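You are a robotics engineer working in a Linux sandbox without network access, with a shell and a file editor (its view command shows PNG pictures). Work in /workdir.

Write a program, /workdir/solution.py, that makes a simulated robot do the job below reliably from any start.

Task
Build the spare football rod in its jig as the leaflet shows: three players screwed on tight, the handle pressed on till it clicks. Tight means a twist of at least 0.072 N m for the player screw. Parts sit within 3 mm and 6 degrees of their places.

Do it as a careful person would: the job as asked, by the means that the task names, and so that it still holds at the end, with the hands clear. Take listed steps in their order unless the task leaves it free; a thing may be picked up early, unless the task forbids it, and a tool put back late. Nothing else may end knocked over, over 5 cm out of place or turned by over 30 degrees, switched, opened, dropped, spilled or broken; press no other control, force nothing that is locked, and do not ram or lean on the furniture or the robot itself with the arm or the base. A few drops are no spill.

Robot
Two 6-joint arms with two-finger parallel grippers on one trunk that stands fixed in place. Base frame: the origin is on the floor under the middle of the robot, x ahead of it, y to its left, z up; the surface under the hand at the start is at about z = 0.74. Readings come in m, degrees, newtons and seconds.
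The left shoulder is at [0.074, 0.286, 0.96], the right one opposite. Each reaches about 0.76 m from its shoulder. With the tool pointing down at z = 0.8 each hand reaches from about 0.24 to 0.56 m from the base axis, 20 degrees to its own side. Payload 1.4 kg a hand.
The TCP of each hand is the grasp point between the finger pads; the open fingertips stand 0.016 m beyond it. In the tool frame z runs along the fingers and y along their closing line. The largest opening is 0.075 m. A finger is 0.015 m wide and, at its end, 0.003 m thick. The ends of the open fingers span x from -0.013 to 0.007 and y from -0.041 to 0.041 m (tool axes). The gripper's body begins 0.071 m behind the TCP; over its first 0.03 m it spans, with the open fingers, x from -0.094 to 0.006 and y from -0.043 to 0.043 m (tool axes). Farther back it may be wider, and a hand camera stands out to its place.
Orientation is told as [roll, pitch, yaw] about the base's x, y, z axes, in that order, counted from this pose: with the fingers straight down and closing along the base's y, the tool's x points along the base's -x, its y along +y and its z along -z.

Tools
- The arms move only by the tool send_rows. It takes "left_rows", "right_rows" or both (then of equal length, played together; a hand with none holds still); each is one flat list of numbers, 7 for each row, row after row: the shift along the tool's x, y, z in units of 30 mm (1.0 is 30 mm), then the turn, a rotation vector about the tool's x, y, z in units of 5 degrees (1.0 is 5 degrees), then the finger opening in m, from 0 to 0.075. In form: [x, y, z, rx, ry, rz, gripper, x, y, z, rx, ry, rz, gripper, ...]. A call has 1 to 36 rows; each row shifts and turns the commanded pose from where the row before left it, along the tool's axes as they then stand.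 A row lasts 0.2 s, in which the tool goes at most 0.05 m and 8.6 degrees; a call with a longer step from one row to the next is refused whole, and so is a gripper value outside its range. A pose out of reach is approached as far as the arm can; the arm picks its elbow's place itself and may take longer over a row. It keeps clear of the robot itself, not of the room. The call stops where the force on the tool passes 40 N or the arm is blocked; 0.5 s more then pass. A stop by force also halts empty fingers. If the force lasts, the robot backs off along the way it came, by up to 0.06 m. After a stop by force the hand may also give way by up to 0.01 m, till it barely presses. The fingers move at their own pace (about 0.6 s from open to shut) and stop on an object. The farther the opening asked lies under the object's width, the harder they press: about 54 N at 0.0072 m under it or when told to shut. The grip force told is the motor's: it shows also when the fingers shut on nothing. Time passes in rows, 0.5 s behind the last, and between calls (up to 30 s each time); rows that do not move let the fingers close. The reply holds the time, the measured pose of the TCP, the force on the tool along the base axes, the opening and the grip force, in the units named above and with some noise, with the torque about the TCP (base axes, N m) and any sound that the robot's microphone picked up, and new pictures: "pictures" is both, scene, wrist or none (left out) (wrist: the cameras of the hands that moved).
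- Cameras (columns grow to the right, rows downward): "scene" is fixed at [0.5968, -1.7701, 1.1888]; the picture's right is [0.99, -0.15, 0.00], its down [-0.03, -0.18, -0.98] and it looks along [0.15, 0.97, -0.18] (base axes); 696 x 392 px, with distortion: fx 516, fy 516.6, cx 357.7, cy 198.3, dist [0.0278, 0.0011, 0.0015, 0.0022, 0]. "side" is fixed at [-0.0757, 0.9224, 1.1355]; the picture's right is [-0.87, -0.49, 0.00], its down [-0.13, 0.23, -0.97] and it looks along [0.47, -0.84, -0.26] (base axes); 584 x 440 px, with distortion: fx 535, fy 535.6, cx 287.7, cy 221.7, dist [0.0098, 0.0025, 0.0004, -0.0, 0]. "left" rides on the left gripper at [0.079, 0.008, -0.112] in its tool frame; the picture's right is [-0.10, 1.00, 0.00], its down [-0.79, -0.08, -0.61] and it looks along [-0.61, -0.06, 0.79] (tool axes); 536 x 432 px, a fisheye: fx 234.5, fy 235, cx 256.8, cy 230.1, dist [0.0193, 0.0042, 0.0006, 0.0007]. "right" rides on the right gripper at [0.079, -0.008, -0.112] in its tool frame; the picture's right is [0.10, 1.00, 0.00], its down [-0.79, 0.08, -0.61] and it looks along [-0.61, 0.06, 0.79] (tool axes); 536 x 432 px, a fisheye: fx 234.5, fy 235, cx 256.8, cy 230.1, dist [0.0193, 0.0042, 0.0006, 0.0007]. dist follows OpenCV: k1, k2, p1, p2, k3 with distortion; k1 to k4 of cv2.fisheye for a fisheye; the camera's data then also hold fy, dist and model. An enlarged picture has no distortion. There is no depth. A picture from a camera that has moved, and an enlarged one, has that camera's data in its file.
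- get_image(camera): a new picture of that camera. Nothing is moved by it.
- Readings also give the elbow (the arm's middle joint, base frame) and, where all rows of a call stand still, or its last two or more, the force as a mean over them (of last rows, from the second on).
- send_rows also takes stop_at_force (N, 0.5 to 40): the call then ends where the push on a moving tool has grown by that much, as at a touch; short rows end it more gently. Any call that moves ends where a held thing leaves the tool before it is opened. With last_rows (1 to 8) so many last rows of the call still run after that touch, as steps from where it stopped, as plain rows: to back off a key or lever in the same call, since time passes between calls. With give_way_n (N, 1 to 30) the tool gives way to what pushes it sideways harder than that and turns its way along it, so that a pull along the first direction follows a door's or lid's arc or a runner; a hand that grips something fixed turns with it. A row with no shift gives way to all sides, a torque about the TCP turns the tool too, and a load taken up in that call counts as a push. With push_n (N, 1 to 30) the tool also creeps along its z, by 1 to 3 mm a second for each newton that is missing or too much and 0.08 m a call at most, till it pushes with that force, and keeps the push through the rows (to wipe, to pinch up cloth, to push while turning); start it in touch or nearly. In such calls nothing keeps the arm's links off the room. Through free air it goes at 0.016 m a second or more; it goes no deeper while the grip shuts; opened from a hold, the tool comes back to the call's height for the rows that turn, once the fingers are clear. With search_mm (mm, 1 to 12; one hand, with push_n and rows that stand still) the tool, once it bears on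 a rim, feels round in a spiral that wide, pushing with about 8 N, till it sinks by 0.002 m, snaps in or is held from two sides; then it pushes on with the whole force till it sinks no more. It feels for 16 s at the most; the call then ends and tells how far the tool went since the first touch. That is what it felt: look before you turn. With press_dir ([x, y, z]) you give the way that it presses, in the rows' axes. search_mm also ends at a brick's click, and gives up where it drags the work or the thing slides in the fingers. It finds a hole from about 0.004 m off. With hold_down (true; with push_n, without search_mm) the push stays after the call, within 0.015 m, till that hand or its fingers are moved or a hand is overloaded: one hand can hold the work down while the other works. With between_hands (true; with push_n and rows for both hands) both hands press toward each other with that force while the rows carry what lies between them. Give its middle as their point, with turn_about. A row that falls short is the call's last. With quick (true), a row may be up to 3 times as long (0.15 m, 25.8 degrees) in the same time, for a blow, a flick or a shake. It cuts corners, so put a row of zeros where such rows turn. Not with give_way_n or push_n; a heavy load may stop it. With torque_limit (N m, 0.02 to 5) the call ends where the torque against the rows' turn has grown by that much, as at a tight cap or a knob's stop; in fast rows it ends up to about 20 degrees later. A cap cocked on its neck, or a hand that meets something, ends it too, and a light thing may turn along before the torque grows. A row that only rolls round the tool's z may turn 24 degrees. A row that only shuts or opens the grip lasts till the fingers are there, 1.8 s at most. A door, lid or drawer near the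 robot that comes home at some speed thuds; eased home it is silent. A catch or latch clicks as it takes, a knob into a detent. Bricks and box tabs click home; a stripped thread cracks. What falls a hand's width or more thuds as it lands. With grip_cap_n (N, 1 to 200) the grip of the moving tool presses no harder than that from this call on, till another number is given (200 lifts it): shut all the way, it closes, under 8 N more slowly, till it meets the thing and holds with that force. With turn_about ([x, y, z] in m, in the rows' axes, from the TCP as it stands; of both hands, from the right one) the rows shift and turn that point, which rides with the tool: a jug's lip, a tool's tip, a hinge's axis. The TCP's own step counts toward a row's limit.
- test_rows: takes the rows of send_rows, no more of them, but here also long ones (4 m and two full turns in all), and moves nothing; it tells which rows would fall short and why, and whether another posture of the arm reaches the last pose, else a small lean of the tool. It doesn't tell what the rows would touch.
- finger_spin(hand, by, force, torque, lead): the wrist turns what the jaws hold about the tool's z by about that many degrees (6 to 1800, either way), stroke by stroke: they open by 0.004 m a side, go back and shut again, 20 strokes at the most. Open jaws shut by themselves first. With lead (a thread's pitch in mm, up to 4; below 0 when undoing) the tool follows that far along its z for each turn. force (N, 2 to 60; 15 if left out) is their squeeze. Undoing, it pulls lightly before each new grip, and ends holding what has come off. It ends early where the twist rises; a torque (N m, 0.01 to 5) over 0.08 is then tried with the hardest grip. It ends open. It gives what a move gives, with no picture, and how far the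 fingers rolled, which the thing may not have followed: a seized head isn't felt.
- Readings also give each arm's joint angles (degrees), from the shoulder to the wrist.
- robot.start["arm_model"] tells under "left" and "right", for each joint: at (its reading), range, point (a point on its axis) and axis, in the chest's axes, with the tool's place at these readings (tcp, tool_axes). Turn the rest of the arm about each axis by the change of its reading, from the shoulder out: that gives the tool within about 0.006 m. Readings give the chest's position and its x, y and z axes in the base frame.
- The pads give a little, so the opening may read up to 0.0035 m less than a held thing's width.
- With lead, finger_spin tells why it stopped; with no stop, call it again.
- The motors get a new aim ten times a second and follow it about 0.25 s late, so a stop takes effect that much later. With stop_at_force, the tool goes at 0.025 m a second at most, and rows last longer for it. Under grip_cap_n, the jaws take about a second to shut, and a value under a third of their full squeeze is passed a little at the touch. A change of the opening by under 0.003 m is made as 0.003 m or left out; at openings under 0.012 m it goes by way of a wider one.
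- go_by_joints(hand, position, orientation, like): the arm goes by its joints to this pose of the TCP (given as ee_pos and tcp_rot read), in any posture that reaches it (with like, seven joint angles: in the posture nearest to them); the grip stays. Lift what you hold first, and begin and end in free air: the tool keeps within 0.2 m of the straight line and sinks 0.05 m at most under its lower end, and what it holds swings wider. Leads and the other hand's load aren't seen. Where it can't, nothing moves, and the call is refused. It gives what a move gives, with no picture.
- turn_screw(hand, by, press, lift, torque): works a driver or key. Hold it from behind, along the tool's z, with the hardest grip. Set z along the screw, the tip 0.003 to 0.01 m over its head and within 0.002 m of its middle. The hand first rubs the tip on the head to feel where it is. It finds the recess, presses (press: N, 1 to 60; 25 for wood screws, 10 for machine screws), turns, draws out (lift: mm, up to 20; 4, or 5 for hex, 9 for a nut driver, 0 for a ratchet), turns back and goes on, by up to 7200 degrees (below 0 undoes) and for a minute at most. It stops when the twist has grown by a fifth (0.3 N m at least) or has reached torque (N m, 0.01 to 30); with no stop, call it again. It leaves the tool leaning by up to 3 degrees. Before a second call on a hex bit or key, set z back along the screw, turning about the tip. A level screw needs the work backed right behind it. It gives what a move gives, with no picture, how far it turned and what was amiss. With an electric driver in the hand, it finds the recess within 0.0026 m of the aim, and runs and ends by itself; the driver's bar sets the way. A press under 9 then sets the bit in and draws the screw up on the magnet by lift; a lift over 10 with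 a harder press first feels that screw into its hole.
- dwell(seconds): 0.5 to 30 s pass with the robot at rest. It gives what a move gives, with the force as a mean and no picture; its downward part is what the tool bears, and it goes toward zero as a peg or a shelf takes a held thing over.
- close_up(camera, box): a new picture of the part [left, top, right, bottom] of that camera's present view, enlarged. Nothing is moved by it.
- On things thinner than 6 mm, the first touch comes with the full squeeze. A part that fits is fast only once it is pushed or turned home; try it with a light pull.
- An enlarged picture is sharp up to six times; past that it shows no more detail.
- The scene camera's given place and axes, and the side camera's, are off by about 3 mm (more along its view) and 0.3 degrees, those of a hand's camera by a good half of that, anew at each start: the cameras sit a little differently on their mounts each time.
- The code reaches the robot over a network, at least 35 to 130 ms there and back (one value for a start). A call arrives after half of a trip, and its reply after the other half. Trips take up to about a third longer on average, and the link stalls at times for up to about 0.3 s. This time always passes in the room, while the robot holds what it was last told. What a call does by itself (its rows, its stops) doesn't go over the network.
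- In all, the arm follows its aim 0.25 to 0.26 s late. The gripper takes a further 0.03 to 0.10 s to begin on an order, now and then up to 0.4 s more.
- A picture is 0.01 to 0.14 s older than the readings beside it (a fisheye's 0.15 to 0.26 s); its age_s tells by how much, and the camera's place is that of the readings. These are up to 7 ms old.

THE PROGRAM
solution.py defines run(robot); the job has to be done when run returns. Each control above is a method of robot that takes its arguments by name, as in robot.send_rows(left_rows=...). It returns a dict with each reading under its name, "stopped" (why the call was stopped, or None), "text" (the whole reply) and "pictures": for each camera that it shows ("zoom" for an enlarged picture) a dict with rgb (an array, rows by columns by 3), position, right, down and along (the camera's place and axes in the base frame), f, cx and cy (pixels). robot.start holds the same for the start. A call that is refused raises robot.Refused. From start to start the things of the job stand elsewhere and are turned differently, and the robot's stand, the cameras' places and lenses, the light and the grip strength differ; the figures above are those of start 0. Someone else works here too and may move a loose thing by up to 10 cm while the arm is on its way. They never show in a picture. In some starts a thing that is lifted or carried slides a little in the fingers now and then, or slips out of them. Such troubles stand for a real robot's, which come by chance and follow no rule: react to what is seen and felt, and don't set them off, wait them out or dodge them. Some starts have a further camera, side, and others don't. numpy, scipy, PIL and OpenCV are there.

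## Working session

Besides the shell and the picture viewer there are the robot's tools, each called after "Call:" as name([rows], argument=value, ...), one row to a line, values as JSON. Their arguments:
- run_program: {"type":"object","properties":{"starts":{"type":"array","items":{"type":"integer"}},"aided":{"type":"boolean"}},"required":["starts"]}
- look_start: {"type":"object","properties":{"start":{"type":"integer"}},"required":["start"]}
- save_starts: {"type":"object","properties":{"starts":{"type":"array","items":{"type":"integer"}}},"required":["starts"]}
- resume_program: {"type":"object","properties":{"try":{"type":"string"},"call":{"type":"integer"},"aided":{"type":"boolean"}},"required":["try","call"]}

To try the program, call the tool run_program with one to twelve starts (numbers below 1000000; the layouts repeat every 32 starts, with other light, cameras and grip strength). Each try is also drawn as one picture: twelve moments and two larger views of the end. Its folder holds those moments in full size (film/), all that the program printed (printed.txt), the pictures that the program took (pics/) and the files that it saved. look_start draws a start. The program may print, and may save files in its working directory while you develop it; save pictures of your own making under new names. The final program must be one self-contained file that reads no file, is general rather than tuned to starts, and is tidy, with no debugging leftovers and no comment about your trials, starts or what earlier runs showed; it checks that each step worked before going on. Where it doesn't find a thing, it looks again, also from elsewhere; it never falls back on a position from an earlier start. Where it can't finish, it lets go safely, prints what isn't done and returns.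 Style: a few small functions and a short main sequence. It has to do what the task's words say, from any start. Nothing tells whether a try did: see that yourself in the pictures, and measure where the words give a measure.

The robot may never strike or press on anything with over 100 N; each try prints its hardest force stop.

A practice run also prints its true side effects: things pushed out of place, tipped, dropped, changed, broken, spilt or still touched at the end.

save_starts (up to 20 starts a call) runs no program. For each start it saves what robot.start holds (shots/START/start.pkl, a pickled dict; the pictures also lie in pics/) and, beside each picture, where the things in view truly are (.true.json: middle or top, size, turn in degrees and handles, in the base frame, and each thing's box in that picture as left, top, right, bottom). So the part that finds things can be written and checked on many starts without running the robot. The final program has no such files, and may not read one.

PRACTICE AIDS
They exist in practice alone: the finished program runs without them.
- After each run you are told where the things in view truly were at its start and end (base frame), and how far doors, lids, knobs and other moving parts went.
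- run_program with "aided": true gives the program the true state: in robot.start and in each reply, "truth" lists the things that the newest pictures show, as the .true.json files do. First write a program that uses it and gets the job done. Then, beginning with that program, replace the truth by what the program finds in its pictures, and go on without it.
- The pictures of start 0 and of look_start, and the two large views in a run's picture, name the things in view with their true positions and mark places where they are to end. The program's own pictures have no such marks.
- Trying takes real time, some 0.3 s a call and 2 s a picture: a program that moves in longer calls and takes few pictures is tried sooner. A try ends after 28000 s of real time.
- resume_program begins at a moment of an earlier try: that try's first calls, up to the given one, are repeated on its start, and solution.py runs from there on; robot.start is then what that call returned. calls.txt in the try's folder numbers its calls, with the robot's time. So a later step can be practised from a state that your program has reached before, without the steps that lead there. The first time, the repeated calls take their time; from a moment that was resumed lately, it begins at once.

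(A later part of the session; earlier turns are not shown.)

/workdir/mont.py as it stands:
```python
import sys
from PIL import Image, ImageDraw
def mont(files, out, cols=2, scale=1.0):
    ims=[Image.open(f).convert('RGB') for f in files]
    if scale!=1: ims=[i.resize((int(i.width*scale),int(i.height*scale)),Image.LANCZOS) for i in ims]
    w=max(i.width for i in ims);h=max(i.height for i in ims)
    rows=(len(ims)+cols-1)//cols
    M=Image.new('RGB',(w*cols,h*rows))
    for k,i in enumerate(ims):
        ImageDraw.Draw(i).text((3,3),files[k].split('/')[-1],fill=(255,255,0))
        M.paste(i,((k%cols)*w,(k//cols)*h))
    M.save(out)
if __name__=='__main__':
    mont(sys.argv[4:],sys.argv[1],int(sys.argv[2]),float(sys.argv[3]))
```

View /tmp/a.png

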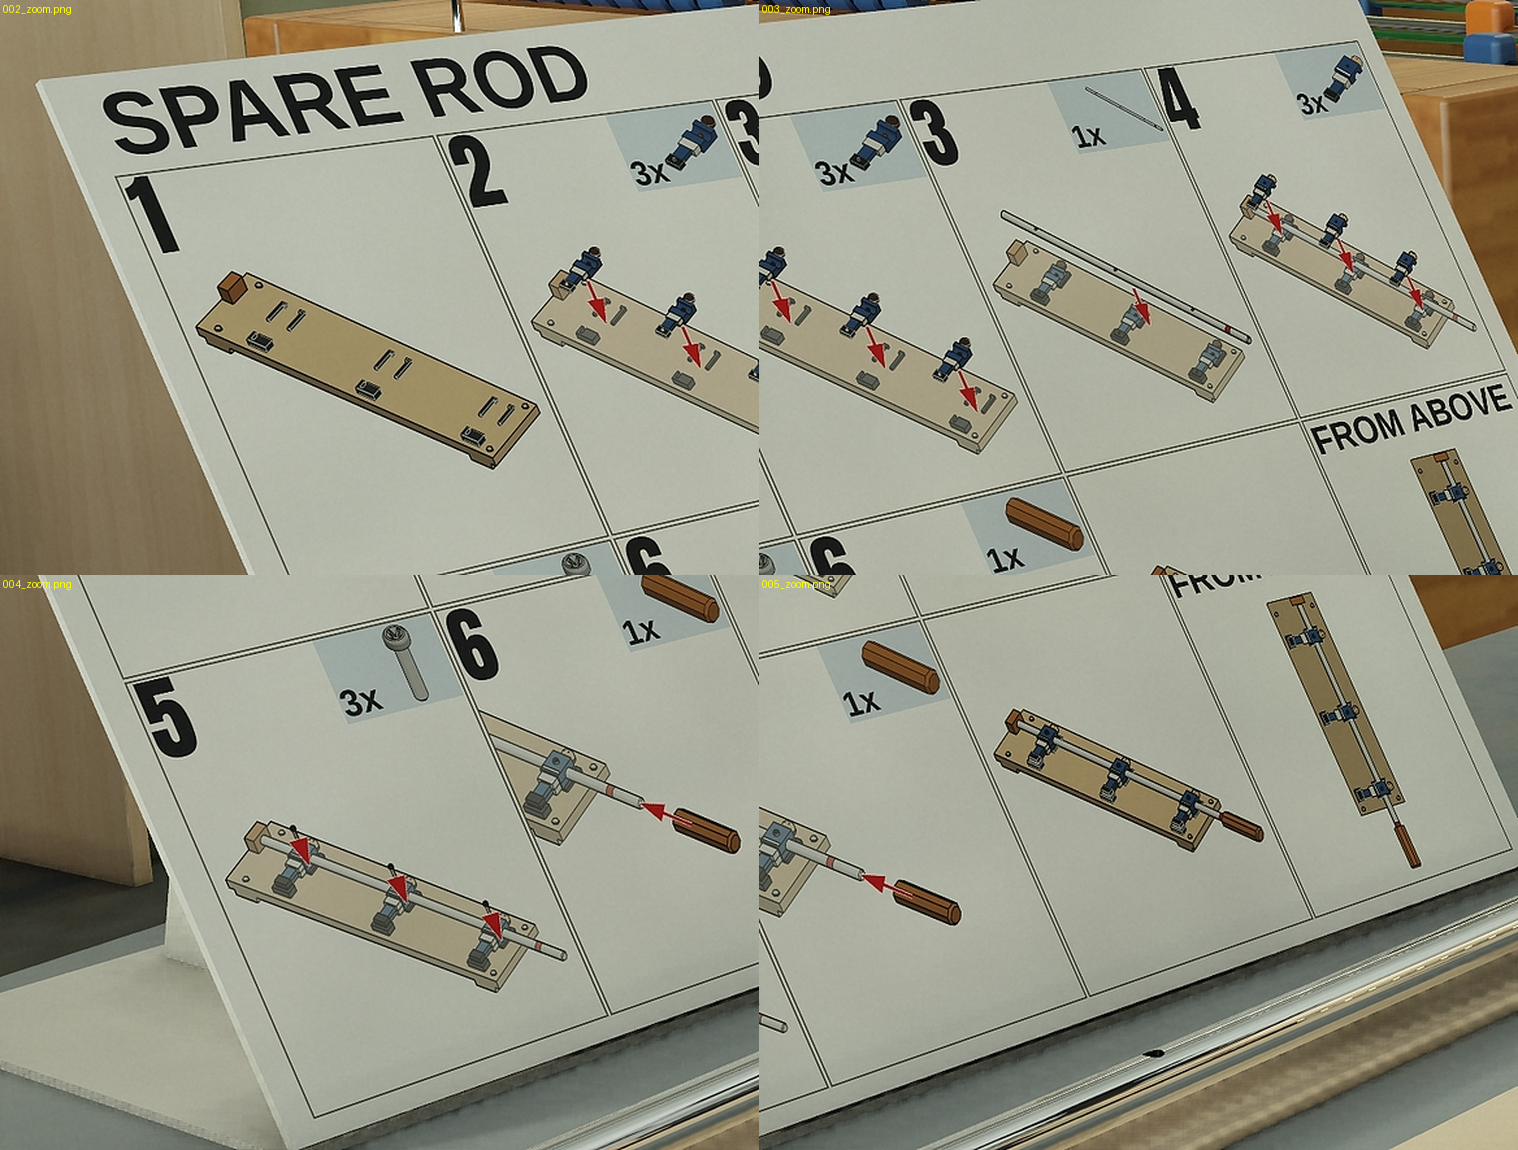

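View /tmp/b.png

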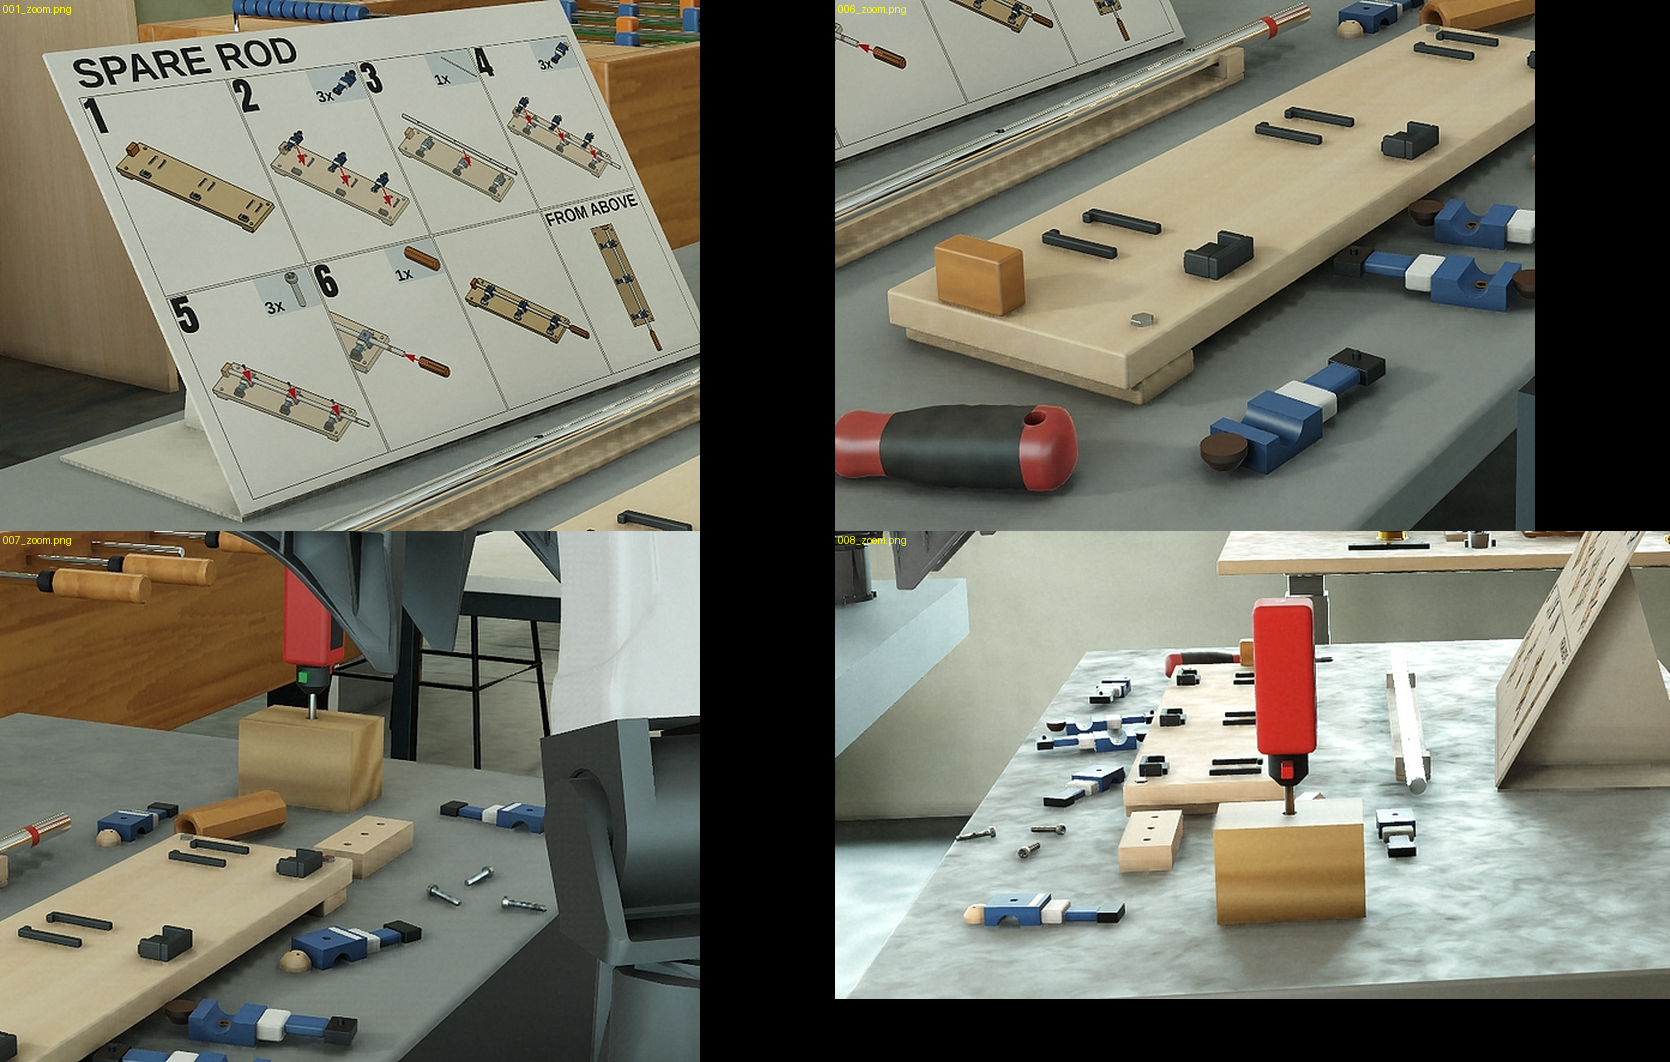

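```bash
cd /workdir; ls shots/1 shots/1/pics; python3 - <<'E'
import json,pickle,glob
for s in range(12):
    seen=[]
    for f in sorted(glob.glob(f'shots/{s}/pics/*.true.json')):
        d=json.load(open(f))
        if s==0 and 'scene' in f: print(str(d)[:700])
        for t in (d if isinstance(d,list) else d['things']):
            k=(t['name'],tuple(t['centre']),t.get('yaw'),t.get('tilt'),tuple(t.get('size',())))
            if k not in seen: seen.append(k)
    st=pickle.load(open(f'shots/{s}/start.pkl','rb'))
    print('==',s,list(st['pictures']),st['left_ee_pos'],st['right_ee_pos'],st['chest position'])
    if s<6:
      for k in sorted(seen): print('  ',*k)
E
python3 mont.py /tmp/a.png 3 1 shots/{1,2,3,4,5,6}/pics/000_left.png;python3 mont.py /tmp/b.png 3 1 shots/{1,2,3,4,5,6}/pics/000_right.png
```

```text
shots/1:
pics
start.pkl

shots/1/pics:
000_left.json
000_left.png
000_left.true.json
000_right.json
000_right.png
000_right.true.json
000_scene.json
000_scene.png
000_scene.true.json
000_side.json
000_side.png
000_side.true.json
{'time_s': 0.0, 'things': [{'name': 'drilled steel rod', 'centre': [0.651, 0.099, 0.762], 'size': [0.016, 0.016, 0.6], 'yaw': 90.0, 'tilt': 90, 'foot_top_z': [0.754, 0.77], 'box': [293, 202, 303, 243]}, {'name': 'player back half', 'centre': [0.334, 0.304, 0.749], 'size': [0.03, 0.112, 0.018], 'yaw': -5.0, 'tilt': 0, 'foot_top_z': [0.74, 0.758], 'box': [210, 210, 221, 218]}, {'name': 'player front half', 'centre': [0.36, -0.09, 0.747], 'size': [0.03, 0.112, 0.014], 'yaw': -23.0, 'tilt': 0, 'foot_top_z': [0.74, 0.754], 'box': [197, 235, 220, 247]}, {'name': 'player back half', 'centre': [0.346, 0.144, 0.749], 'size': [0.03, 0.112, 0.018], 'yaw': 101.0, 'tilt': 0, 'foot_top_z': [0.74, 0.758], 
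== 0 ['scene', 'right', 'left', 'side'] [0.2708, 0.0435, 0.9797] [0.2707, -0.287, 0.9787] [0.0, 0.0, 0.96]
   drilled steel rod (0.651, 0.099, 0.762) 90.0 90 (0.016, 0.016, 0.6)
   electric cross screwdriver (0.55, -0.441, 0.899) 0.0 0 (0.042, 0.042, 0.134)
   electric cross screwdriver shaft (0.55, -0.44, 0.795) None None ()
   player back half (0.334, 0.304, 0.749) -5.0 0 (0.03, 0.112, 0.018)
   player back half (0.346, 0.144, 0.749) 101.0 0 (0.03, 0.112, 0.018)
   player back half (0.348, 0.067, 0.749) -78.0 0 (0.03, 0.112, 0.018)
   player front half (0.36, -0.09, 0.747) -23.0 0 (0.03, 0.112, 0.014)
   player front half (0.373, -0.443, 0.747) 83.0 0 (0.03, 0.112, 0.014)
   player front half (0.631, -0.278, 0.747) 2.0 0 (0.03, 0.112, 0.014)
   player screw (0.288, -0.232, 0.743) -94.0 85 (0.009, 0.009, 0.031)
   player screw (0.339, -0.278, 0.743) 148.0 85 (0.009, 0.009, 0.031)
   player screw (0.344, -0.223, 0.743) -136.0 85 (0.009, 0.009, 0.031)
   rod handle (0.548, -0.288, 0.756) -107.0 90 (0.031, 0.031, 0.1)
   screw block (0.435, -0.29, 0.75) -90.0 0 (0.1, 0.04, 0.02)
   tool block (0.55, -0.44, 0.775) 0.0 0 (0.105, 0.07, 0.07)
== 1 ['scene', 'right', 'left', 'side'] [0.3184, 0.1005, 0.9804] [0.2574, -0.0928, 1.0289] [-0.0001, -0.0002, 0.9602]
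   drilled steel rod (0.632, 0.296, 0.762) 95.0 90 (0.016, 0.016, 0.6)
   electric cross screwdriver (0.55, -0.291, 0.899) 0.0 0 (0.042, 0.042, 0.134)
   electric cross screwdriver shaft (0.55, -0.29, 0.795) None None ()
   player back half (0.333, 0.276, 0.749) -153.0 0 (0.03, 0.112, 0.018)
   player back half (0.354, 0.423, 0.749) 157.0 0 (0.03, 0.112, 0.018)
   player back half (0.355, 0.115, 0.749) -135.0 0 (0.03, 0.112, 0.018)
   player front half (0.304, -0.02, 0.747) 162.0 0 (0.03, 0.112, 0.014)
   player front half (0.355, -0.252, 0.747) -176.0 0 (0.03, 0.112, 0.014)
   player front half (0.382, -0.03, 0.747) 179.0 0 (0.03, 0.112, 0.014)
   player screw (0.316, -0.123, 0.743) -150.0 85 (0.009, 0.009, 0.031)
   rod handle (0.528, -0.181, 0.756) -71.0 90 (0.031, 0.031, 0.1)
   rod rest (0.632, 0.296, 0.751) -85.0 0 (0.4, 0.032, 0.023)
   screw block (0.435, -0.14, 0.75) -90.0 0 (0.1, 0.04, 0.02)
   tool block (0.55, -0.29, 0.775) 0.0 0 (0.105, 0.07, 0.07)
   way bar (green end pushed in: it drives in; red: o (0.55, -0.296, 0.848) None None ()
== 2 ['scene', 'right', 'left', 'side'] [0.268, 0.0606, 0.9798] [0.2471, -0.4834, 0.9777] [-0.0, 0.0002, 0.9601]
   drilled steel rod (0.645, 0.197, 0.762) 89.0 90 (0.016, 0.016, 0.6)
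   electric cross screwdriver (0.55, -0.341, 0.899) 0.0 0 (0.042, 0.042, 0.134)
   electric cross screwdriver shaft (0.55, -0.34, 0.795) None None ()
   player back half (0.329, 0.484, 0.749) -15.0 0 (0.03, 0.112, 0.018)
   player back half (0.343, 0.183, 0.749) 135.0 0 (0.03, 0.112, 0.018)
   player back half (0.358, 0.339, 0.749) 19.0 0 (0.03, 0.112, 0.018)
   player front half (0.346, -0.051, 0.747) -73.0 0 (0.03, 0.112, 0.014)
   player front half (0.354, 0.066, 0.747) -66.0 0 (0.03, 0.112, 0.014)
   player front half (0.386, -0.362, 0.747) 80.0 0 (0.03, 0.112, 0.014)
   player screw (0.346, -0.162, 0.743) -88.0 85 (0.009, 0.009, 0.031)
   player screw (0.453, -0.29, 0.743) 148.0 85 (0.009, 0.009, 0.031)
   rod handle (0.516, -0.16, 0.756) -110.0 90 (0.031, 0.031, 0.1)
   screw block (0.435, -0.19, 0.75) -90.0 0 (0.1, 0.04, 0.02)
   tool block (0.55, -0.34, 0.775) 0.0 0 (0.105, 0.07, 0.07)
   way bar (green end pushed in: it drives in; red: o (0.55, -0.345, 0.848) None None ()
== 3 ['scene', 'right', 'left', 'side'] [0.2715, 0.0389, 0.9802] [0.2974, -0.2599, 0.9791] [0.0001, 0.0, 0.96]
   drilled steel rod (0.58, 0.068, 0.762) 92.0 90 (0.016, 0.016, 0.6)
   electric cross screwdriver (0.5, -0.391, 0.899) 0.0 0 (0.042, 0.042, 0.134)
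   electric cross screwdriver shaft (0.5, -0.39, 0.795) None None ()
   player back half (0.253, 0.509, 0.749) -171.0 0 (0.03, 0.112, 0.018)
   player back half (0.292, 0.311, 0.749) -18.0 0 (0.03, 0.112, 0.018)
   player back half (0.332, 0.117, 0.749) -177.0 0 (0.03, 0.112, 0.018)
   player front half (0.293, -0.204, 0.747) 65.0 0 (0.03, 0.112, 0.014)
   player front half (0.298, -0.001, 0.747) 83.0 0 (0.03, 0.112, 0.014)
   player front half (0.355, -0.404, 0.747) -106.0 0 (0.03, 0.112, 0.014)
   player screw (0.257, -0.32, 0.743) 117.0 85 (0.009, 0.009, 0.031)
   player screw (0.285, -0.12, 0.743) 143.0 85 (0.009, 0.009, 0.031)
   player screw (0.337, -0.304, 0.743) 166.0 85 (0.009, 0.009, 0.031)
   rod handle (0.516, -0.234, 0.756) -95.0 90 (0.031, 0.031, 0.1)
   screw block (0.385, -0.24, 0.75) -90.0 0 (0.1, 0.04, 0.02)
   tool block (0.5, -0.39, 0.775) 0.0 0 (0.105, 0.07, 0.07)
   way bar (green end pushed in: it drives in; red: o (0.5, -0.396, 0.848) None None ()
== 4 ['scene', 'right', 'left', 'side'] [0.2857, 0.4255, 0.9767] [0.2901, -0.1629, 0.979] [-0.0002, -0.0001, 0.9598]
   cross screwdriver (0.505, 0.474, 0.755) -11.0 0 (0.204, 0.034, 0.031)
   drilled steel rod (0.649, 0.127, 0.762) 89.0 90 (0.016, 0.016, 0.6)
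   electric cross screwdriver (0.55, -0.391, 0.899) 0.0 0 (0.042, 0.042, 0.134)
   electric cross screwdriver shaft (0.55, -0.39, 0.795) None None ()
   player back half (0.313, 0.296, 0.749) 20.0 0 (0.03, 0.112, 0.018)
   player back half (0.333, 0.453, 0.749) 18.0 0 (0.03, 0.112, 0.018)
   player back half (0.349, 0.136, 0.749) -110.0 0 (0.03, 0.112, 0.018)
   player front half (0.331, -0.149, 0.747) -177.0 0 (0.03, 0.112, 0.014)
   player front half (0.361, 0.015, 0.747) -109.0 0 (0.03, 0.112, 0.014)
   player front half (0.428, -0.367, 0.747) -142.0 0 (0.03, 0.112, 0.014)
   player screw (0.54, -0.326, 0.743) 71.0 85 (0.009, 0.009, 0.031)
   rod handle (0.554, -0.236, 0.756) -64.0 90 (0.031, 0.031, 0.1)
   screw block (0.435, -0.24, 0.75) -90.0 0 (0.1, 0.04, 0.02)
   tool block (0.55, -0.39, 0.775) 0.0 0 (0.105, 0.07, 0.07)
   way bar (green end pushed in: it drives in; red: o (0.55, -0.395, 0.848) None None ()
== 5 ['scene', 'right', 'left', 'side'] [0.3321, 0.2128, 0.9794] [0.3067, -0.1224, 0.9789] [0.0001, -0.0, 0.96]
   drilled steel rod (0.621, 0.259, 0.762) 95.0 90 (0.016, 0.016, 0.6)
   electric cross screwdriver (0.55, -0.241, 0.899) 0.0 0 (0.042, 0.042, 0.134)
   electric cross screwdriver shaft (0.55, -0.24, 0.795) None None ()
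   player back half (0.345, 0.286, 0.749) 159.0 0 (0.03, 0.112, 0.018)
   player back half (0.35, 0.586, 0.749) 162.0 0 (0.03, 0.112, 0.018)
   player back half (0.357, 0.413, 0.749) -37.0 0 (0.03, 0.112, 0.018)
   player front half (0.336, 0.13, 0.747) 2.0 0 (0.03, 0.112, 0.014)
   player front half (0.355, -0.022, 0.747) 19.0 0 (0.03, 0.112, 0.014)
   player front half (0.647, -0.137, 0.747) 78.0 0 (0.03, 0.112, 0.014)
   player screw (0.348, -0.198, 0.743) 120.0 85 (0.009, 0.009, 0.031)
   player screw (0.424, -0.169, 0.743) 177.0 85 (0.009, 0.009, 0.031)
   player screw (0.482, -0.019, 0.743) -110.0 85 (0.009, 0.009, 0.031)
   rod handle (0.51, -0.123, 0.756) -98.0 90 (0.031, 0.031, 0.1)
   screw block (0.435, -0.09, 0.75) -90.0 0 (0.1, 0.04, 0.02)
   tool block (0.55, -0.24, 0.775) 0.0 0 (0.105, 0.07, 0.07)
   way bar (green end pushed in: it drives in; red: o (0.55, -0.246, 0.848) None None ()
== 6 ['scene', 'right', 'left', 'side'] [0.2712, 0.0399, 0.9796] [0.2955, -0.2613, 0.9791] [-0.0001, -0.0001, 0.96]
== 7 ['scene', 'right', 'left', 'side'] [0.2654, 0.4593, 0.9777] [0.3095, -0.1226, 0.9793] [0.0001, 0.0, 0.9601]
== 8 ['scene', 'right', 'left', 'side'] [0.2949, 0.4075, 0.9752] [0.2923, -0.2649, 0.9791] [0.0, 0.0, 0.9601]
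== 9 ['scene', 'right', 'left', 'side'] [0.3064, 0.3781, 0.9786] [0.302, -0.3073, 0.9793] [0.0002, 0.0002, 0.96]
== 10 ['scene', 'right', 'left', 'side'] [0.298, 0.3988, 0.9764] [0.3086, -0.3021, 0.9791] [0.0001, 0.0001, 0.9599]
== 11 ['scene', 'right', 'left', 'side'] [0.2716, 0.0382, 0.9804] [0.3017, -0.2546, 0.9993] [-0.0, -0.0, 0.96]
```

View /tmp/a.png

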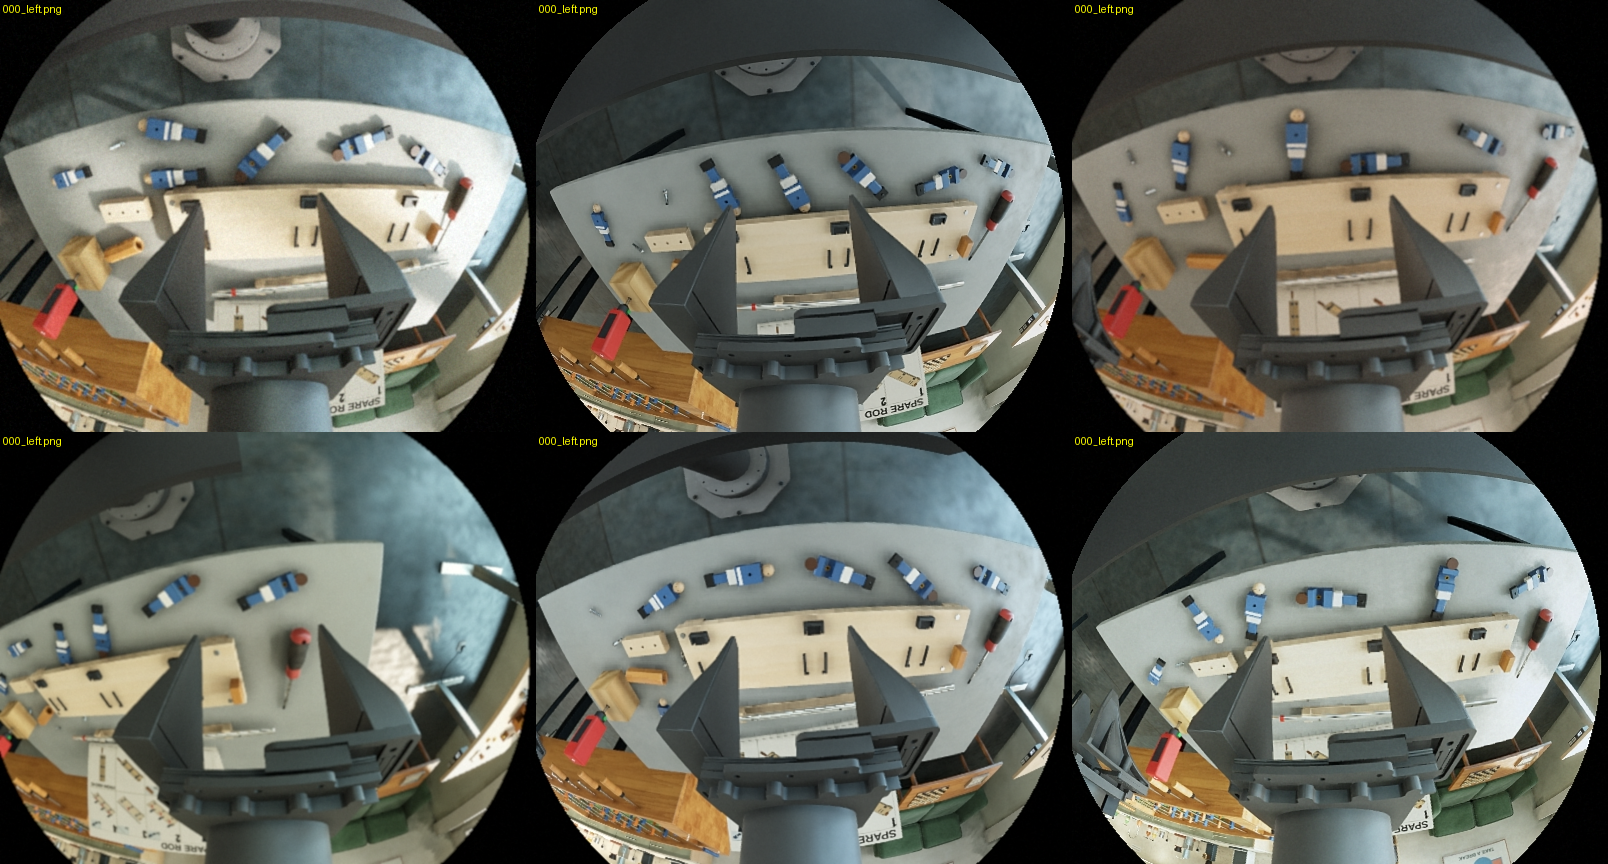

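View /tmp/b.png

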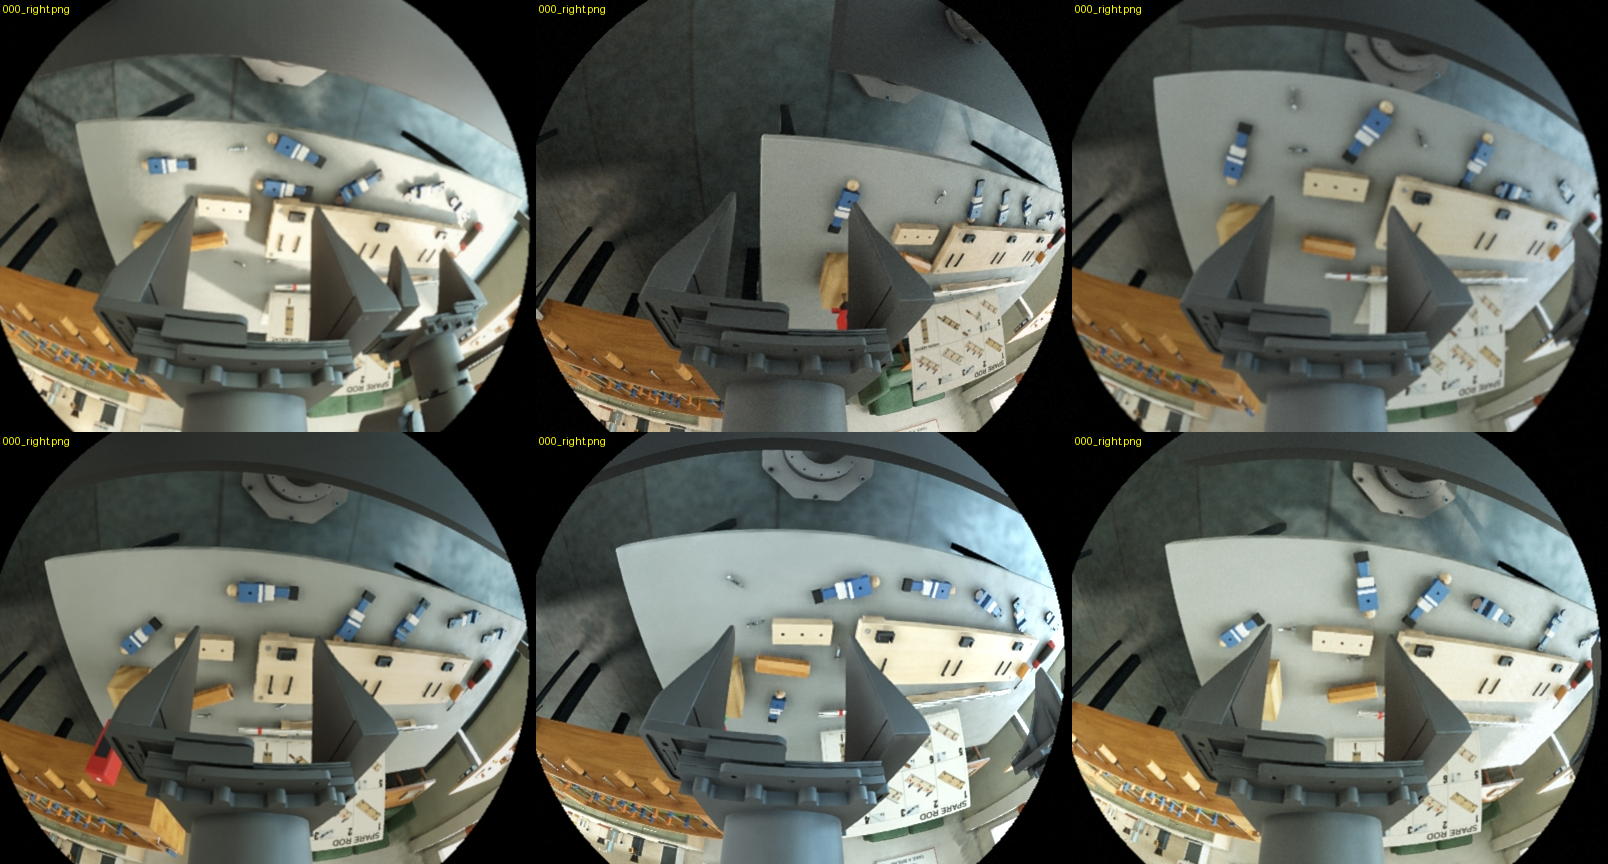

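```bash
cd /workdir
python3 - <<'E'
import pickle,numpy as np
np.set_printoptions(precision=4,suppress=True)
for s in (0,1,4):
    st=pickle.load(open(f'shots/{s}/start.pkl','rb'))
    print(st['arm_model']['right'])
    for k,v in st['pictures'].items(): print(k,{a:b for a,b in v.items() if a!='rgb'},v['rgb'].shape)
E
python3 - <<'E'
import json,glob
for s in range(6,12):
    seen=[]
    for f in sorted(glob.glob(f'/workdir/shots/{s}/pics/*.true.json')):
        for t in json.load(open(f))['things']:
            k=(t['name'][-12:],tuple(t['centre'][:2]),t.get('yaw'))
            if k not in seen and 'shaft' not in t['name'] and 'way' not in t['name']: seen.append(k)
    print(s,sorted(seen))
E
```

```text
{'at': [2.65, -4.12, 0.0, 108.82, 74.89, 89.5, 2.48], 'range': [[-148.0, 173.0], [-88.0, 118.0], [0.0, 0.0], [2.0, 175.0], [-88.0, 88.0], [2.0, 178.0], [-118.0, 118.0]], 'point': [[0.06, -0.3, -0.0409], [0.08, -0.299, 0.0], [0.08, -0.299, 0.0], [0.061, -0.2999, 0.2633], [0.313, -0.2883, 0.2592], [0.3529, -0.2864, 0.1855], [0.3137, -0.2879, 0.1499]], 'axis': [[0.0, 0.0, 1.0], [-0.0463, 0.9989, 0.0], [0.0, 0.0, 0.0], [-0.0463, 0.9989, 0.0], [-0.0463, 0.9989, 0.0], [-0.9989, -0.0463, -0.0071], [0.0067, 0.009, -0.9999]], 'slides': [False, False, False, False, False, False, False], 'tcp': [0.2706, -0.2869, 0.0186], 'tool_axes': [[-1.0, -0.0031, -0.0067], [-0.0031, 1.0, 0.009], [0.0067, 0.009, -0.9999]]}
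scene {'position': array([ 0.5968, -1.7701,  1.1888]), 'right': array([ 0.9884, -0.1521,  0.    ]), 'down': array([-0.0281, -0.1828, -0.9828]), 'along': array([ 0.1494,  0.9713, -0.1849]), 'f': 516.0, 'cx': 357.7, 'cy': 198.3, 'fy': 516.6, 'dist': array([0.0278, 0.0011, 0.0015, 0.0022, 0.    ]), 'model': 'radial', 'age_s': 0.133} (392, 696, 3)
right {'position': array([ 0.1911, -0.2949,  1.09  ]), 'right': array([-0.1011,  0.9949,  0.0072]), 'down': array([0.7829, 0.0751, 0.6177]), 'along': array([ 0.614 ,  0.0681, -0.7864]), 'f': 234.5, 'cx': 256.8, 'cy': 230.1, 'fy': 235.0, 'dist': array([0.0193, 0.0042, 0.0006, 0.0007]), 'model': 'fisheye', 'age_s': 0.214} (432, 536, 3)
left {'position': array([0.1925, 0.0506, 1.0926]), 'right': array([0.1001, 0.995 , 0.0002]), 'down': array([ 0.7803, -0.0786,  0.6205]), 'along': array([ 0.6173, -0.0619, -0.7842]), 'f': 234.5, 'cx': 256.8, 'cy': 230.1, 'fy': 235.0, 'dist': array([0.0193, 0.0042, 0.0006, 0.0007]), 'model': 'fisheye', 'age_s': 0.22} (432, 536, 3)
side {'position': array([-0.0757,  0.9224,  1.1355]), 'right': array([-0.8745, -0.4851,  0.    ]), 'down': array([-0.1254,  0.226 , -0.966 ]), 'along': array([ 0.4686, -0.8448, -0.2584]), 'f': 535.0, 'cx': 287.7, 'cy': 221.7, 'fy': 535.6, 'dist': array([ 0.0098,  0.0025,  0.0004, -0.    ,  0.    ]), 'model': 'radial', 'age_s': 0.108} (440, 584, 3)
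{'at': [40.71, 10.82, 0.0, 81.46, 87.4, 90.15, 40.34], 'range': [[-148.0, 173.0], [-88.0, 118.0], [0.0, 0.0], [2.0, 175.0], [-88.0, 88.0], [2.0, 178.0], [-118.0, 118.0]], 'point': [[0.06, -0.3, -0.0409], [0.0751, -0.2869, 0.0], [0.0751, -0.2869, 0.0], [0.1127, -0.2546, 0.2593], [0.3001, -0.0934, 0.3095], [0.3304, -0.0673, 0.2357], [0.3006, -0.093, 0.2002]], 'axis': [[0.0, 0.0, 1.0], [-0.6523, 0.758, 0.0], [0.0, 0.0, 0.0], [-0.6523, 0.758, 0.0], [-0.6523, 0.758, 0.0], [-0.758, -0.6523, -0.0056], [0.0059, 0.0017, -1.0]], 'slides': [False, False, False, False, False, False, False], 'tcp': [0.2574, -0.0931, 0.069], 'tool_axes': [[-1.0, -0.0066, -0.006], [-0.0066, 1.0, 0.0017], [0.0059, 0.0017, -1.0]]}
scene {'position': array([-0.089 , -1.2861,  1.4996]), 'right': array([ 0.8255, -0.5644,  0.    ]), 'down': array([-0.2379, -0.348 , -0.9068]), 'along': array([ 0.5118,  0.7485, -0.4216]), 'f': 525.6, 'cx': 357.7, 'cy': 198.3, 'fy': 526.3, 'dist': array([0.0278, 0.0011, 0.0015, 0.0022, 0.    ]), 'model': 'radial', 'age_s': 0.109} (392, 696, 3)
right {'position': array([ 0.1785, -0.1012,  1.1404]), 'right': array([-0.1049,  0.9945,  0.0016]), 'down': array([0.7823, 0.0815, 0.6175]), 'along': array([ 0.614 ,  0.066 , -0.7865]), 'f': 234.5, 'cx': 256.8, 'cy': 230.1, 'fy': 235.0, 'dist': array([0.0193, 0.0042, 0.0006, 0.0007]), 'model': 'fisheye', 'age_s': 0.22} (432, 536, 3)
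left {'position': array([0.2403, 0.1086, 1.0936]), 'right': array([ 0.0993,  0.995 , -0.0148]), 'down': array([ 0.7849, -0.0691,  0.6157]), 'along': array([ 0.6116, -0.0728, -0.7878]), 'f': 234.5, 'cx': 256.8, 'cy': 230.1, 'fy': 235.0, 'dist': array([0.0193, 0.0042, 0.0006, 0.0007]), 'model': 'fisheye', 'age_s': 0.23} (432, 536, 3)
side {'position': array([1.0824, 0.2178, 2.2373]), 'right': array([-0.7713,  0.6365,  0.    ]), 'down': array([ 0.5983,  0.7251, -0.341 ]), 'along': array([-0.2171, -0.263 , -0.9401]), 'f': 438.1, 'cx': 287.7, 'cy': 221.7, 'fy': 438.6, 'dist': array([ 0.0098,  0.0025,  0.0004, -0.    ,  0.    ]), 'model': 'radial', 'age_s': 0.052} (440, 584, 3)
{'at': [26.25, 7.1, 0.0, 97.24, 75.28, 89.36, 26.02], 'range': [[-148.0, 173.0], [-88.0, 118.0], [0.0, 0.0], [2.0, 175.0], [-88.0, 88.0], [2.0, 178.0], [-118.0, 118.0]], 'point': [[0.06, -0.3, -0.0409], [0.0779, -0.2911, 0.0], [0.0779, -0.2911, 0.0], [0.1072, -0.2767, 0.262], [0.3334, -0.1652, 0.2594], [0.3693, -0.1475, 0.1857], [0.3339, -0.1645, 0.1501]], 'axis': [[0.0, 0.0, 1.0], [-0.4422, 0.8969, 0.0], [0.0, 0.0, 0.0], [-0.4422, 0.8969, 0.0], [-0.4422, 0.8969, 0.0], [-0.8969, -0.4422, -0.0066], [0.001, 0.0129, -0.9999]], 'slides': [False, False, False, False, False, False, False], 'tcp': [0.29, -0.163, 0.0191], 'tool_axes': [[-1.0, -0.004, -0.001], [-0.004, 0.9999, 0.0129], [0.001, 0.0129, -0.9999]]}
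scene {'position': array([0.117 , 1.0964, 1.1557]), 'right': array([-0.9436, -0.331 ,  0.    ]), 'down': array([-0.0994,  0.2835, -0.9538]), 'along': array([ 0.3157, -0.9   , -0.3004]), 'f': 525.6, 'cx': 357.7, 'cy': 198.3, 'fy': 526.3, 'dist': array([0.0278, 0.0011, 0.0015, 0.0022, 0.    ]), 'model': 'radial', 'age_s': 0.072} (392, 696, 3)
right {'position': array([ 0.2118, -0.1726,  1.091 ]), 'right': array([-0.1026,  0.9946,  0.0123]), 'down': array([0.7862, 0.0735, 0.6136]), 'along': array([ 0.6095,  0.0726, -0.7895]), 'f': 234.5, 'cx': 256.8, 'cy': 230.1, 'fy': 235.0, 'dist': array([0.0193, 0.0042, 0.0006, 0.0007]), 'model': 'fisheye', 'age_s': 0.199} (432, 536, 3)
left {'position': array([0.2075, 0.4305, 1.0904]), 'right': array([0.093 , 0.9957, 0.0085]), 'down': array([ 0.7906, -0.0791,  0.6072]), 'along': array([ 0.6052, -0.0499, -0.7944]), 'f': 234.5, 'cx': 256.8, 'cy': 230.1, 'fy': 235.0, 'dist': array([0.0193, 0.0042, 0.0006, 0.0007]), 'model': 'fisheye', 'age_s': 0.209} (432, 536, 3)
side {'position': array([ 0.9509, -0.1025,  2.2522]), 'right': array([-0.2647,  0.9643,  0.    ]), 'down': array([ 0.9479,  0.2601, -0.1841]), 'along': array([-0.1775, -0.0487, -0.9829]), 'f': 357.0, 'cx': 287.7, 'cy': 221.7, 'fy': 357.4, 'dist': array([ 0.0098,  0.0025,  0.0004, -0.    ,  0.    ]), 'model': 'radial', 'age_s': 0.095} (440, 584, 3)
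6 [(' screwdriver', (0.55, -0.391), 0.0), ('ed steel rod', (0.632, 0.113), 86.0), ('er back half', (0.334, 0.409), 27.0), ('er back half', (0.339, 0.026), 168.0), ('er back half', (0.344, 0.215), 78.0), ('player screw', (0.426, -0.338), -151.0), ('player screw', (0.477, -0.211), 170.0), ('r front half', (0.336, -0.213), -74.0), ('r front half', (0.343, -0.108), 63.0), ('r front half', (0.438, -0.428), -145.0), ('rod handle', (0.555, -0.205), -72.0), ('rod rest', (0.632, 0.113), -94.0), ('screw block', (0.435, -0.24), -90.0), ('tool block', (0.55, -0.39), 0.0)]
7 [(' screwdriver', (0.478, 0.537), 20.0), (' screwdriver', (0.55, -0.291), 0.0), ('ed steel rod', (0.605, 0.24), 90.0), ('er back half', (0.33, 0.541), 0.0), ('er back half', (0.377, 0.261), -17.0), ('er back half', (0.655, 0.168), -180.0), ('player screw', (0.304, -0.142), -69.0), ('player screw', (0.502, -0.105), 7.0), ('player screw', (0.649, -0.056), -115.0), ('r front half', (0.356, 0.114), -10.0), ('r front half', (0.365, -0.02), -9.0), ('r front half', (0.368, -0.337), -151.0), ('rod handle', (0.593, -0.159), -73.0), ('screw block', (0.435, -0.14), -90.0)]
8 [(' screwdriver', (0.49, 0.481), -23.0), (' screwdriver', (0.55, -0.391), 0.0), ('ed steel rod', (0.628, 0.077), 90.0), ('er back half', (0.324, 0.357), 1.0), ('er back half', (0.331, 0.53), 176.0), ('er back half', (0.379, 0.093), 10.0), ('player screw', (0.405, -0.368), 166.0), ('player screw', (0.43, -0.426), 162.0), ('r front half', (0.347, -0.039), -81.0), ('r front half', (0.349, -0.166), 0.0), ('r front half', (0.354, -0.348), -175.0), ('rod handle', (0.522, -0.228), -83.0), ('screw block', (0.435, -0.24), -90.0), ('tool block', (0.55, -0.39), 0.0)]
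9 [(' screwdriver', (0.536, 0.419), -6.0), (' screwdriver', (0.55, -0.441), 0.0), ('ed steel rod', (0.596, 0.031), 91.0), ('er back half', (0.343, 0.222), 94.0), ('er back half', (0.366, 0.405), -1.0), ('er back half', (0.373, 0.109), -154.0), ('player screw', (0.372, -0.399), -153.0), ('player screw', (0.42, -0.381), -9.0), ('player screw', (0.703, -0.131), 107.0), ('r front half', (0.296, -0.25), -178.0), ('r front half', (0.302, -0.05), -175.0), ('r front half', (0.362, -0.229), 21.0), ('rod handle', (0.519, -0.328), -81.0), ('screw block', (0.435, -0.29), -90.0)]
10 [(' screwdriver', (0.6, -0.391), 0.0), ('ed steel rod', (0.674, 0.071), 91.0), ('er back half', (0.406, 0.089), -151.0), ('er back half', (0.417, 0.281), 17.0), ('er back half', (0.467, 0.413), -75.0), ('player screw', (0.35, -0.177), 140.0), ('player screw', (0.488, -0.316), -121.0), ('player screw', (0.617, -0.13), -178.0), ('r front half', (0.383, -0.037), -143.0), ('r front half', (0.405, -0.215), -6.0), ('r front half', (0.468, -0.379), 116.0), ('rod handle', (0.601, -0.274), -93.0), ('screw block', (0.485, -0.24), -90.0), ('tool block', (0.6, -0.39), 0.0)]
11 [(' screwdriver', (0.6, -0.391), 0.0), ('ed steel rod', (0.687, 0.099), 90.0), ('er back half', (0.353, 0.219), -20.0), ('er back half', (0.387, 0.063), 127.0), ('er back half', (0.432, 0.254), 174.0), ('player screw', (0.359, -0.017), -109.0), ('player screw', (0.405, -0.297), -98.0), ('player screw', (0.633, -0.159), -103.0), ('r front half', (0.359, -0.157), -13.0), ('r front half', (0.4, -0.399), 156.0), ('r front half', (0.427, -0.168), 172.0), ('rod handle', (0.564, -0.224), -78.0), ('screw block', (0.485, -0.24), -90.0), ('tool block', (0.6, -0.39), 0.0)]
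```

```bash
cd /workdir; mkdir -p dev; cat > dev/kin.py <<'E'
import numpy as np
from scipy.spatial.transform import Rotation as Rot
DOWN = np.diag([-1.0, 1.0, -1.0])
def rot(axis, deg):
    return Rot.from_rotvec(np.radians(deg) * np.asarray(axis, float)).as_matrix()
X, Y, Z = np.eye(3)
def pose(R=np.eye(3), p=(0, 0, 0)):
    T = np.eye(4); T[:3, :3] = R; T[:3, 3] = p
    return T
def inv(T):
    return pose(T[:3, :3].T, -T[:3, :3].T @ T[:3, 3])
def tool_rot(rpy):
    return Rot.from_euler('xyz', rpy, degrees=True).as_matrix() @ DOWN
def ik(hand, T):
    """yaw, shoulder, elbow, pitch, side, roll (deg) and spare reach (m)"""
    base = np.array([0.06, 0.3 if hand == 'left' else -0.3, 0.96])
    R = T[:3, :3]
    w = T[:3, 3] - 0.1668 * R[:, 2] - 0.0418 * R[:, 0] - base
    yaw = np.degrees(np.arctan2(w[1], w[0]))
    local = rot(Z, -yaw) @ R
    z = local[:, 2]
    pitch = np.arctan2(z[0], z[2]) % (2 * np.pi)
    side = np.degrees(np.arcsin(z[1]))
    rest = (rot(Y, np.degrees(pitch)) @ rot(X, -side)).T @ local
    roll = np.degrees(np.arctan2(rest[1, 0], rest[0, 0]))
    r = np.hypot(w[0], w[1]) - 0.02 - 0.074 * np.sin(pitch)
    h = w[2] - 0.074 * np.cos(pitch)
    d = np.hypot(r, h)
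    a, b = 0.264, 0.2523
    bend = np.arccos(np.clip((d * d - a * a - b * b) / (2 * a * b), -1, 1))
    shoulder = np.degrees(np.arctan2(r, h) - np.arctan2(b * np.sin(bend), a + b * np.cos(bend)))
    elbow = np.degrees(bend) + 13.77
    return np.array([yaw, shoulder, elbow, np.degrees(pitch) - shoulder - elbow, side, roll]), a + b - d
E
python3 - <<'E'
import sys; sys.path.insert(0,'dev')
from kin import *
import pickle,cv2
np.set_printoptions(precision=3,suppress=True)
for s in (0,1,4):
    st=pickle.load(open(f'shots/{s}/start.pkl','rb'))
    for h in ('left','right'):
        print(ik(h,pose(tool_rot(st[h+'_tcp_rot']),st[h+'_ee_pos'])), st[h+'_joint angles'])
# top views from the side camera (start 1, 4 have an overhead one)
from PIL import Image
out=[]
for s,cam in ((0,'side'),(1,'side'),(4,'side'),(10,'side'),(11,'side'),(10,'scene')):
    st=pickle.load(open(f'shots/{s}/start.pkl','rb')); p=st['pictures'][cam]
    xs=np.arange(0.2,0.8,0.002); ys=np.arange(0.7,-0.6,-0.002)
    P=np.stack(np.broadcast_arrays(xs[::-1,None],ys[None,:],0.77),-1)-p['position']
    u=P@p['right']/(P@p['along'])*p['f']+p['cx']; v=P@p['down']/(P@p['along'])*p['f']+p['cy']
    im=cv2.remap(p['rgb'],u.astype('f4'),v.astype('f4'),cv2.INTER_CUBIC)
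    for x in (.3,.4,.5,.6,.7): cv2.line(im,(0,int((0.798-x)/.002)),(650,int((0.798-x)/.002)),(255,0,0) if x==.5 else (255,255,0),1)
    for y in np.arange(-.5,.7,.1): cv2.line(im,(int((.7-y)/.002),0),(int((.7-y)/.002),300),(255,0,0) if abs(y)<.01 else (255,255,0),1)
    out.append(im)
Image.fromarray(np.vstack([np.hstack(out[i:i+2]) for i in (0,2,4)])).save('/tmp/a.png')
E
```

```text
(array([-45.654,  19.078,  82.096,  78.405,   0.428, -45.452]), np.float64(0.0890416347756176)) [45.4, 19.5, 0.0, 81.6, 78.5, 90.4, 45.2]
(array([  2.662,  -4.608, 109.143,  75.044,   0.482,   2.462]), np.float64(0.16862584771795786)) [2.7, -4.1, 0.0, 108.8, 74.9, 89.5, 2.5]
(array([-33.328,  18.947,  82.183,  78.211,  -0.644, -33.13 ]), np.float64(0.08926101812724868)) [33.1, 19.4, 0.0, 81.6, 78.4, 89.3, 33.0]
(array([41.003, 10.519, 81.739, 87.449, -0.119, 40.602]), np.float64(0.08813959101235991)) [40.7, 10.8, 0.0, 81.5, 87.4, 90.1, 40.3]
(array([24.781,  5.084, 99.979, 74.961,  0.67 , 24.583]), np.float64(0.13926009409669132)) [-24.6, 5.6, 0.0, 99.5, 74.9, 90.6, -24.4]
(array([26.476,  6.665, 97.641, 75.296,  0.584, 26.177]), np.float64(0.1321456045223106)) [26.2, 7.1, 0.0, 97.2, 75.3, 89.4, 26.0]
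```

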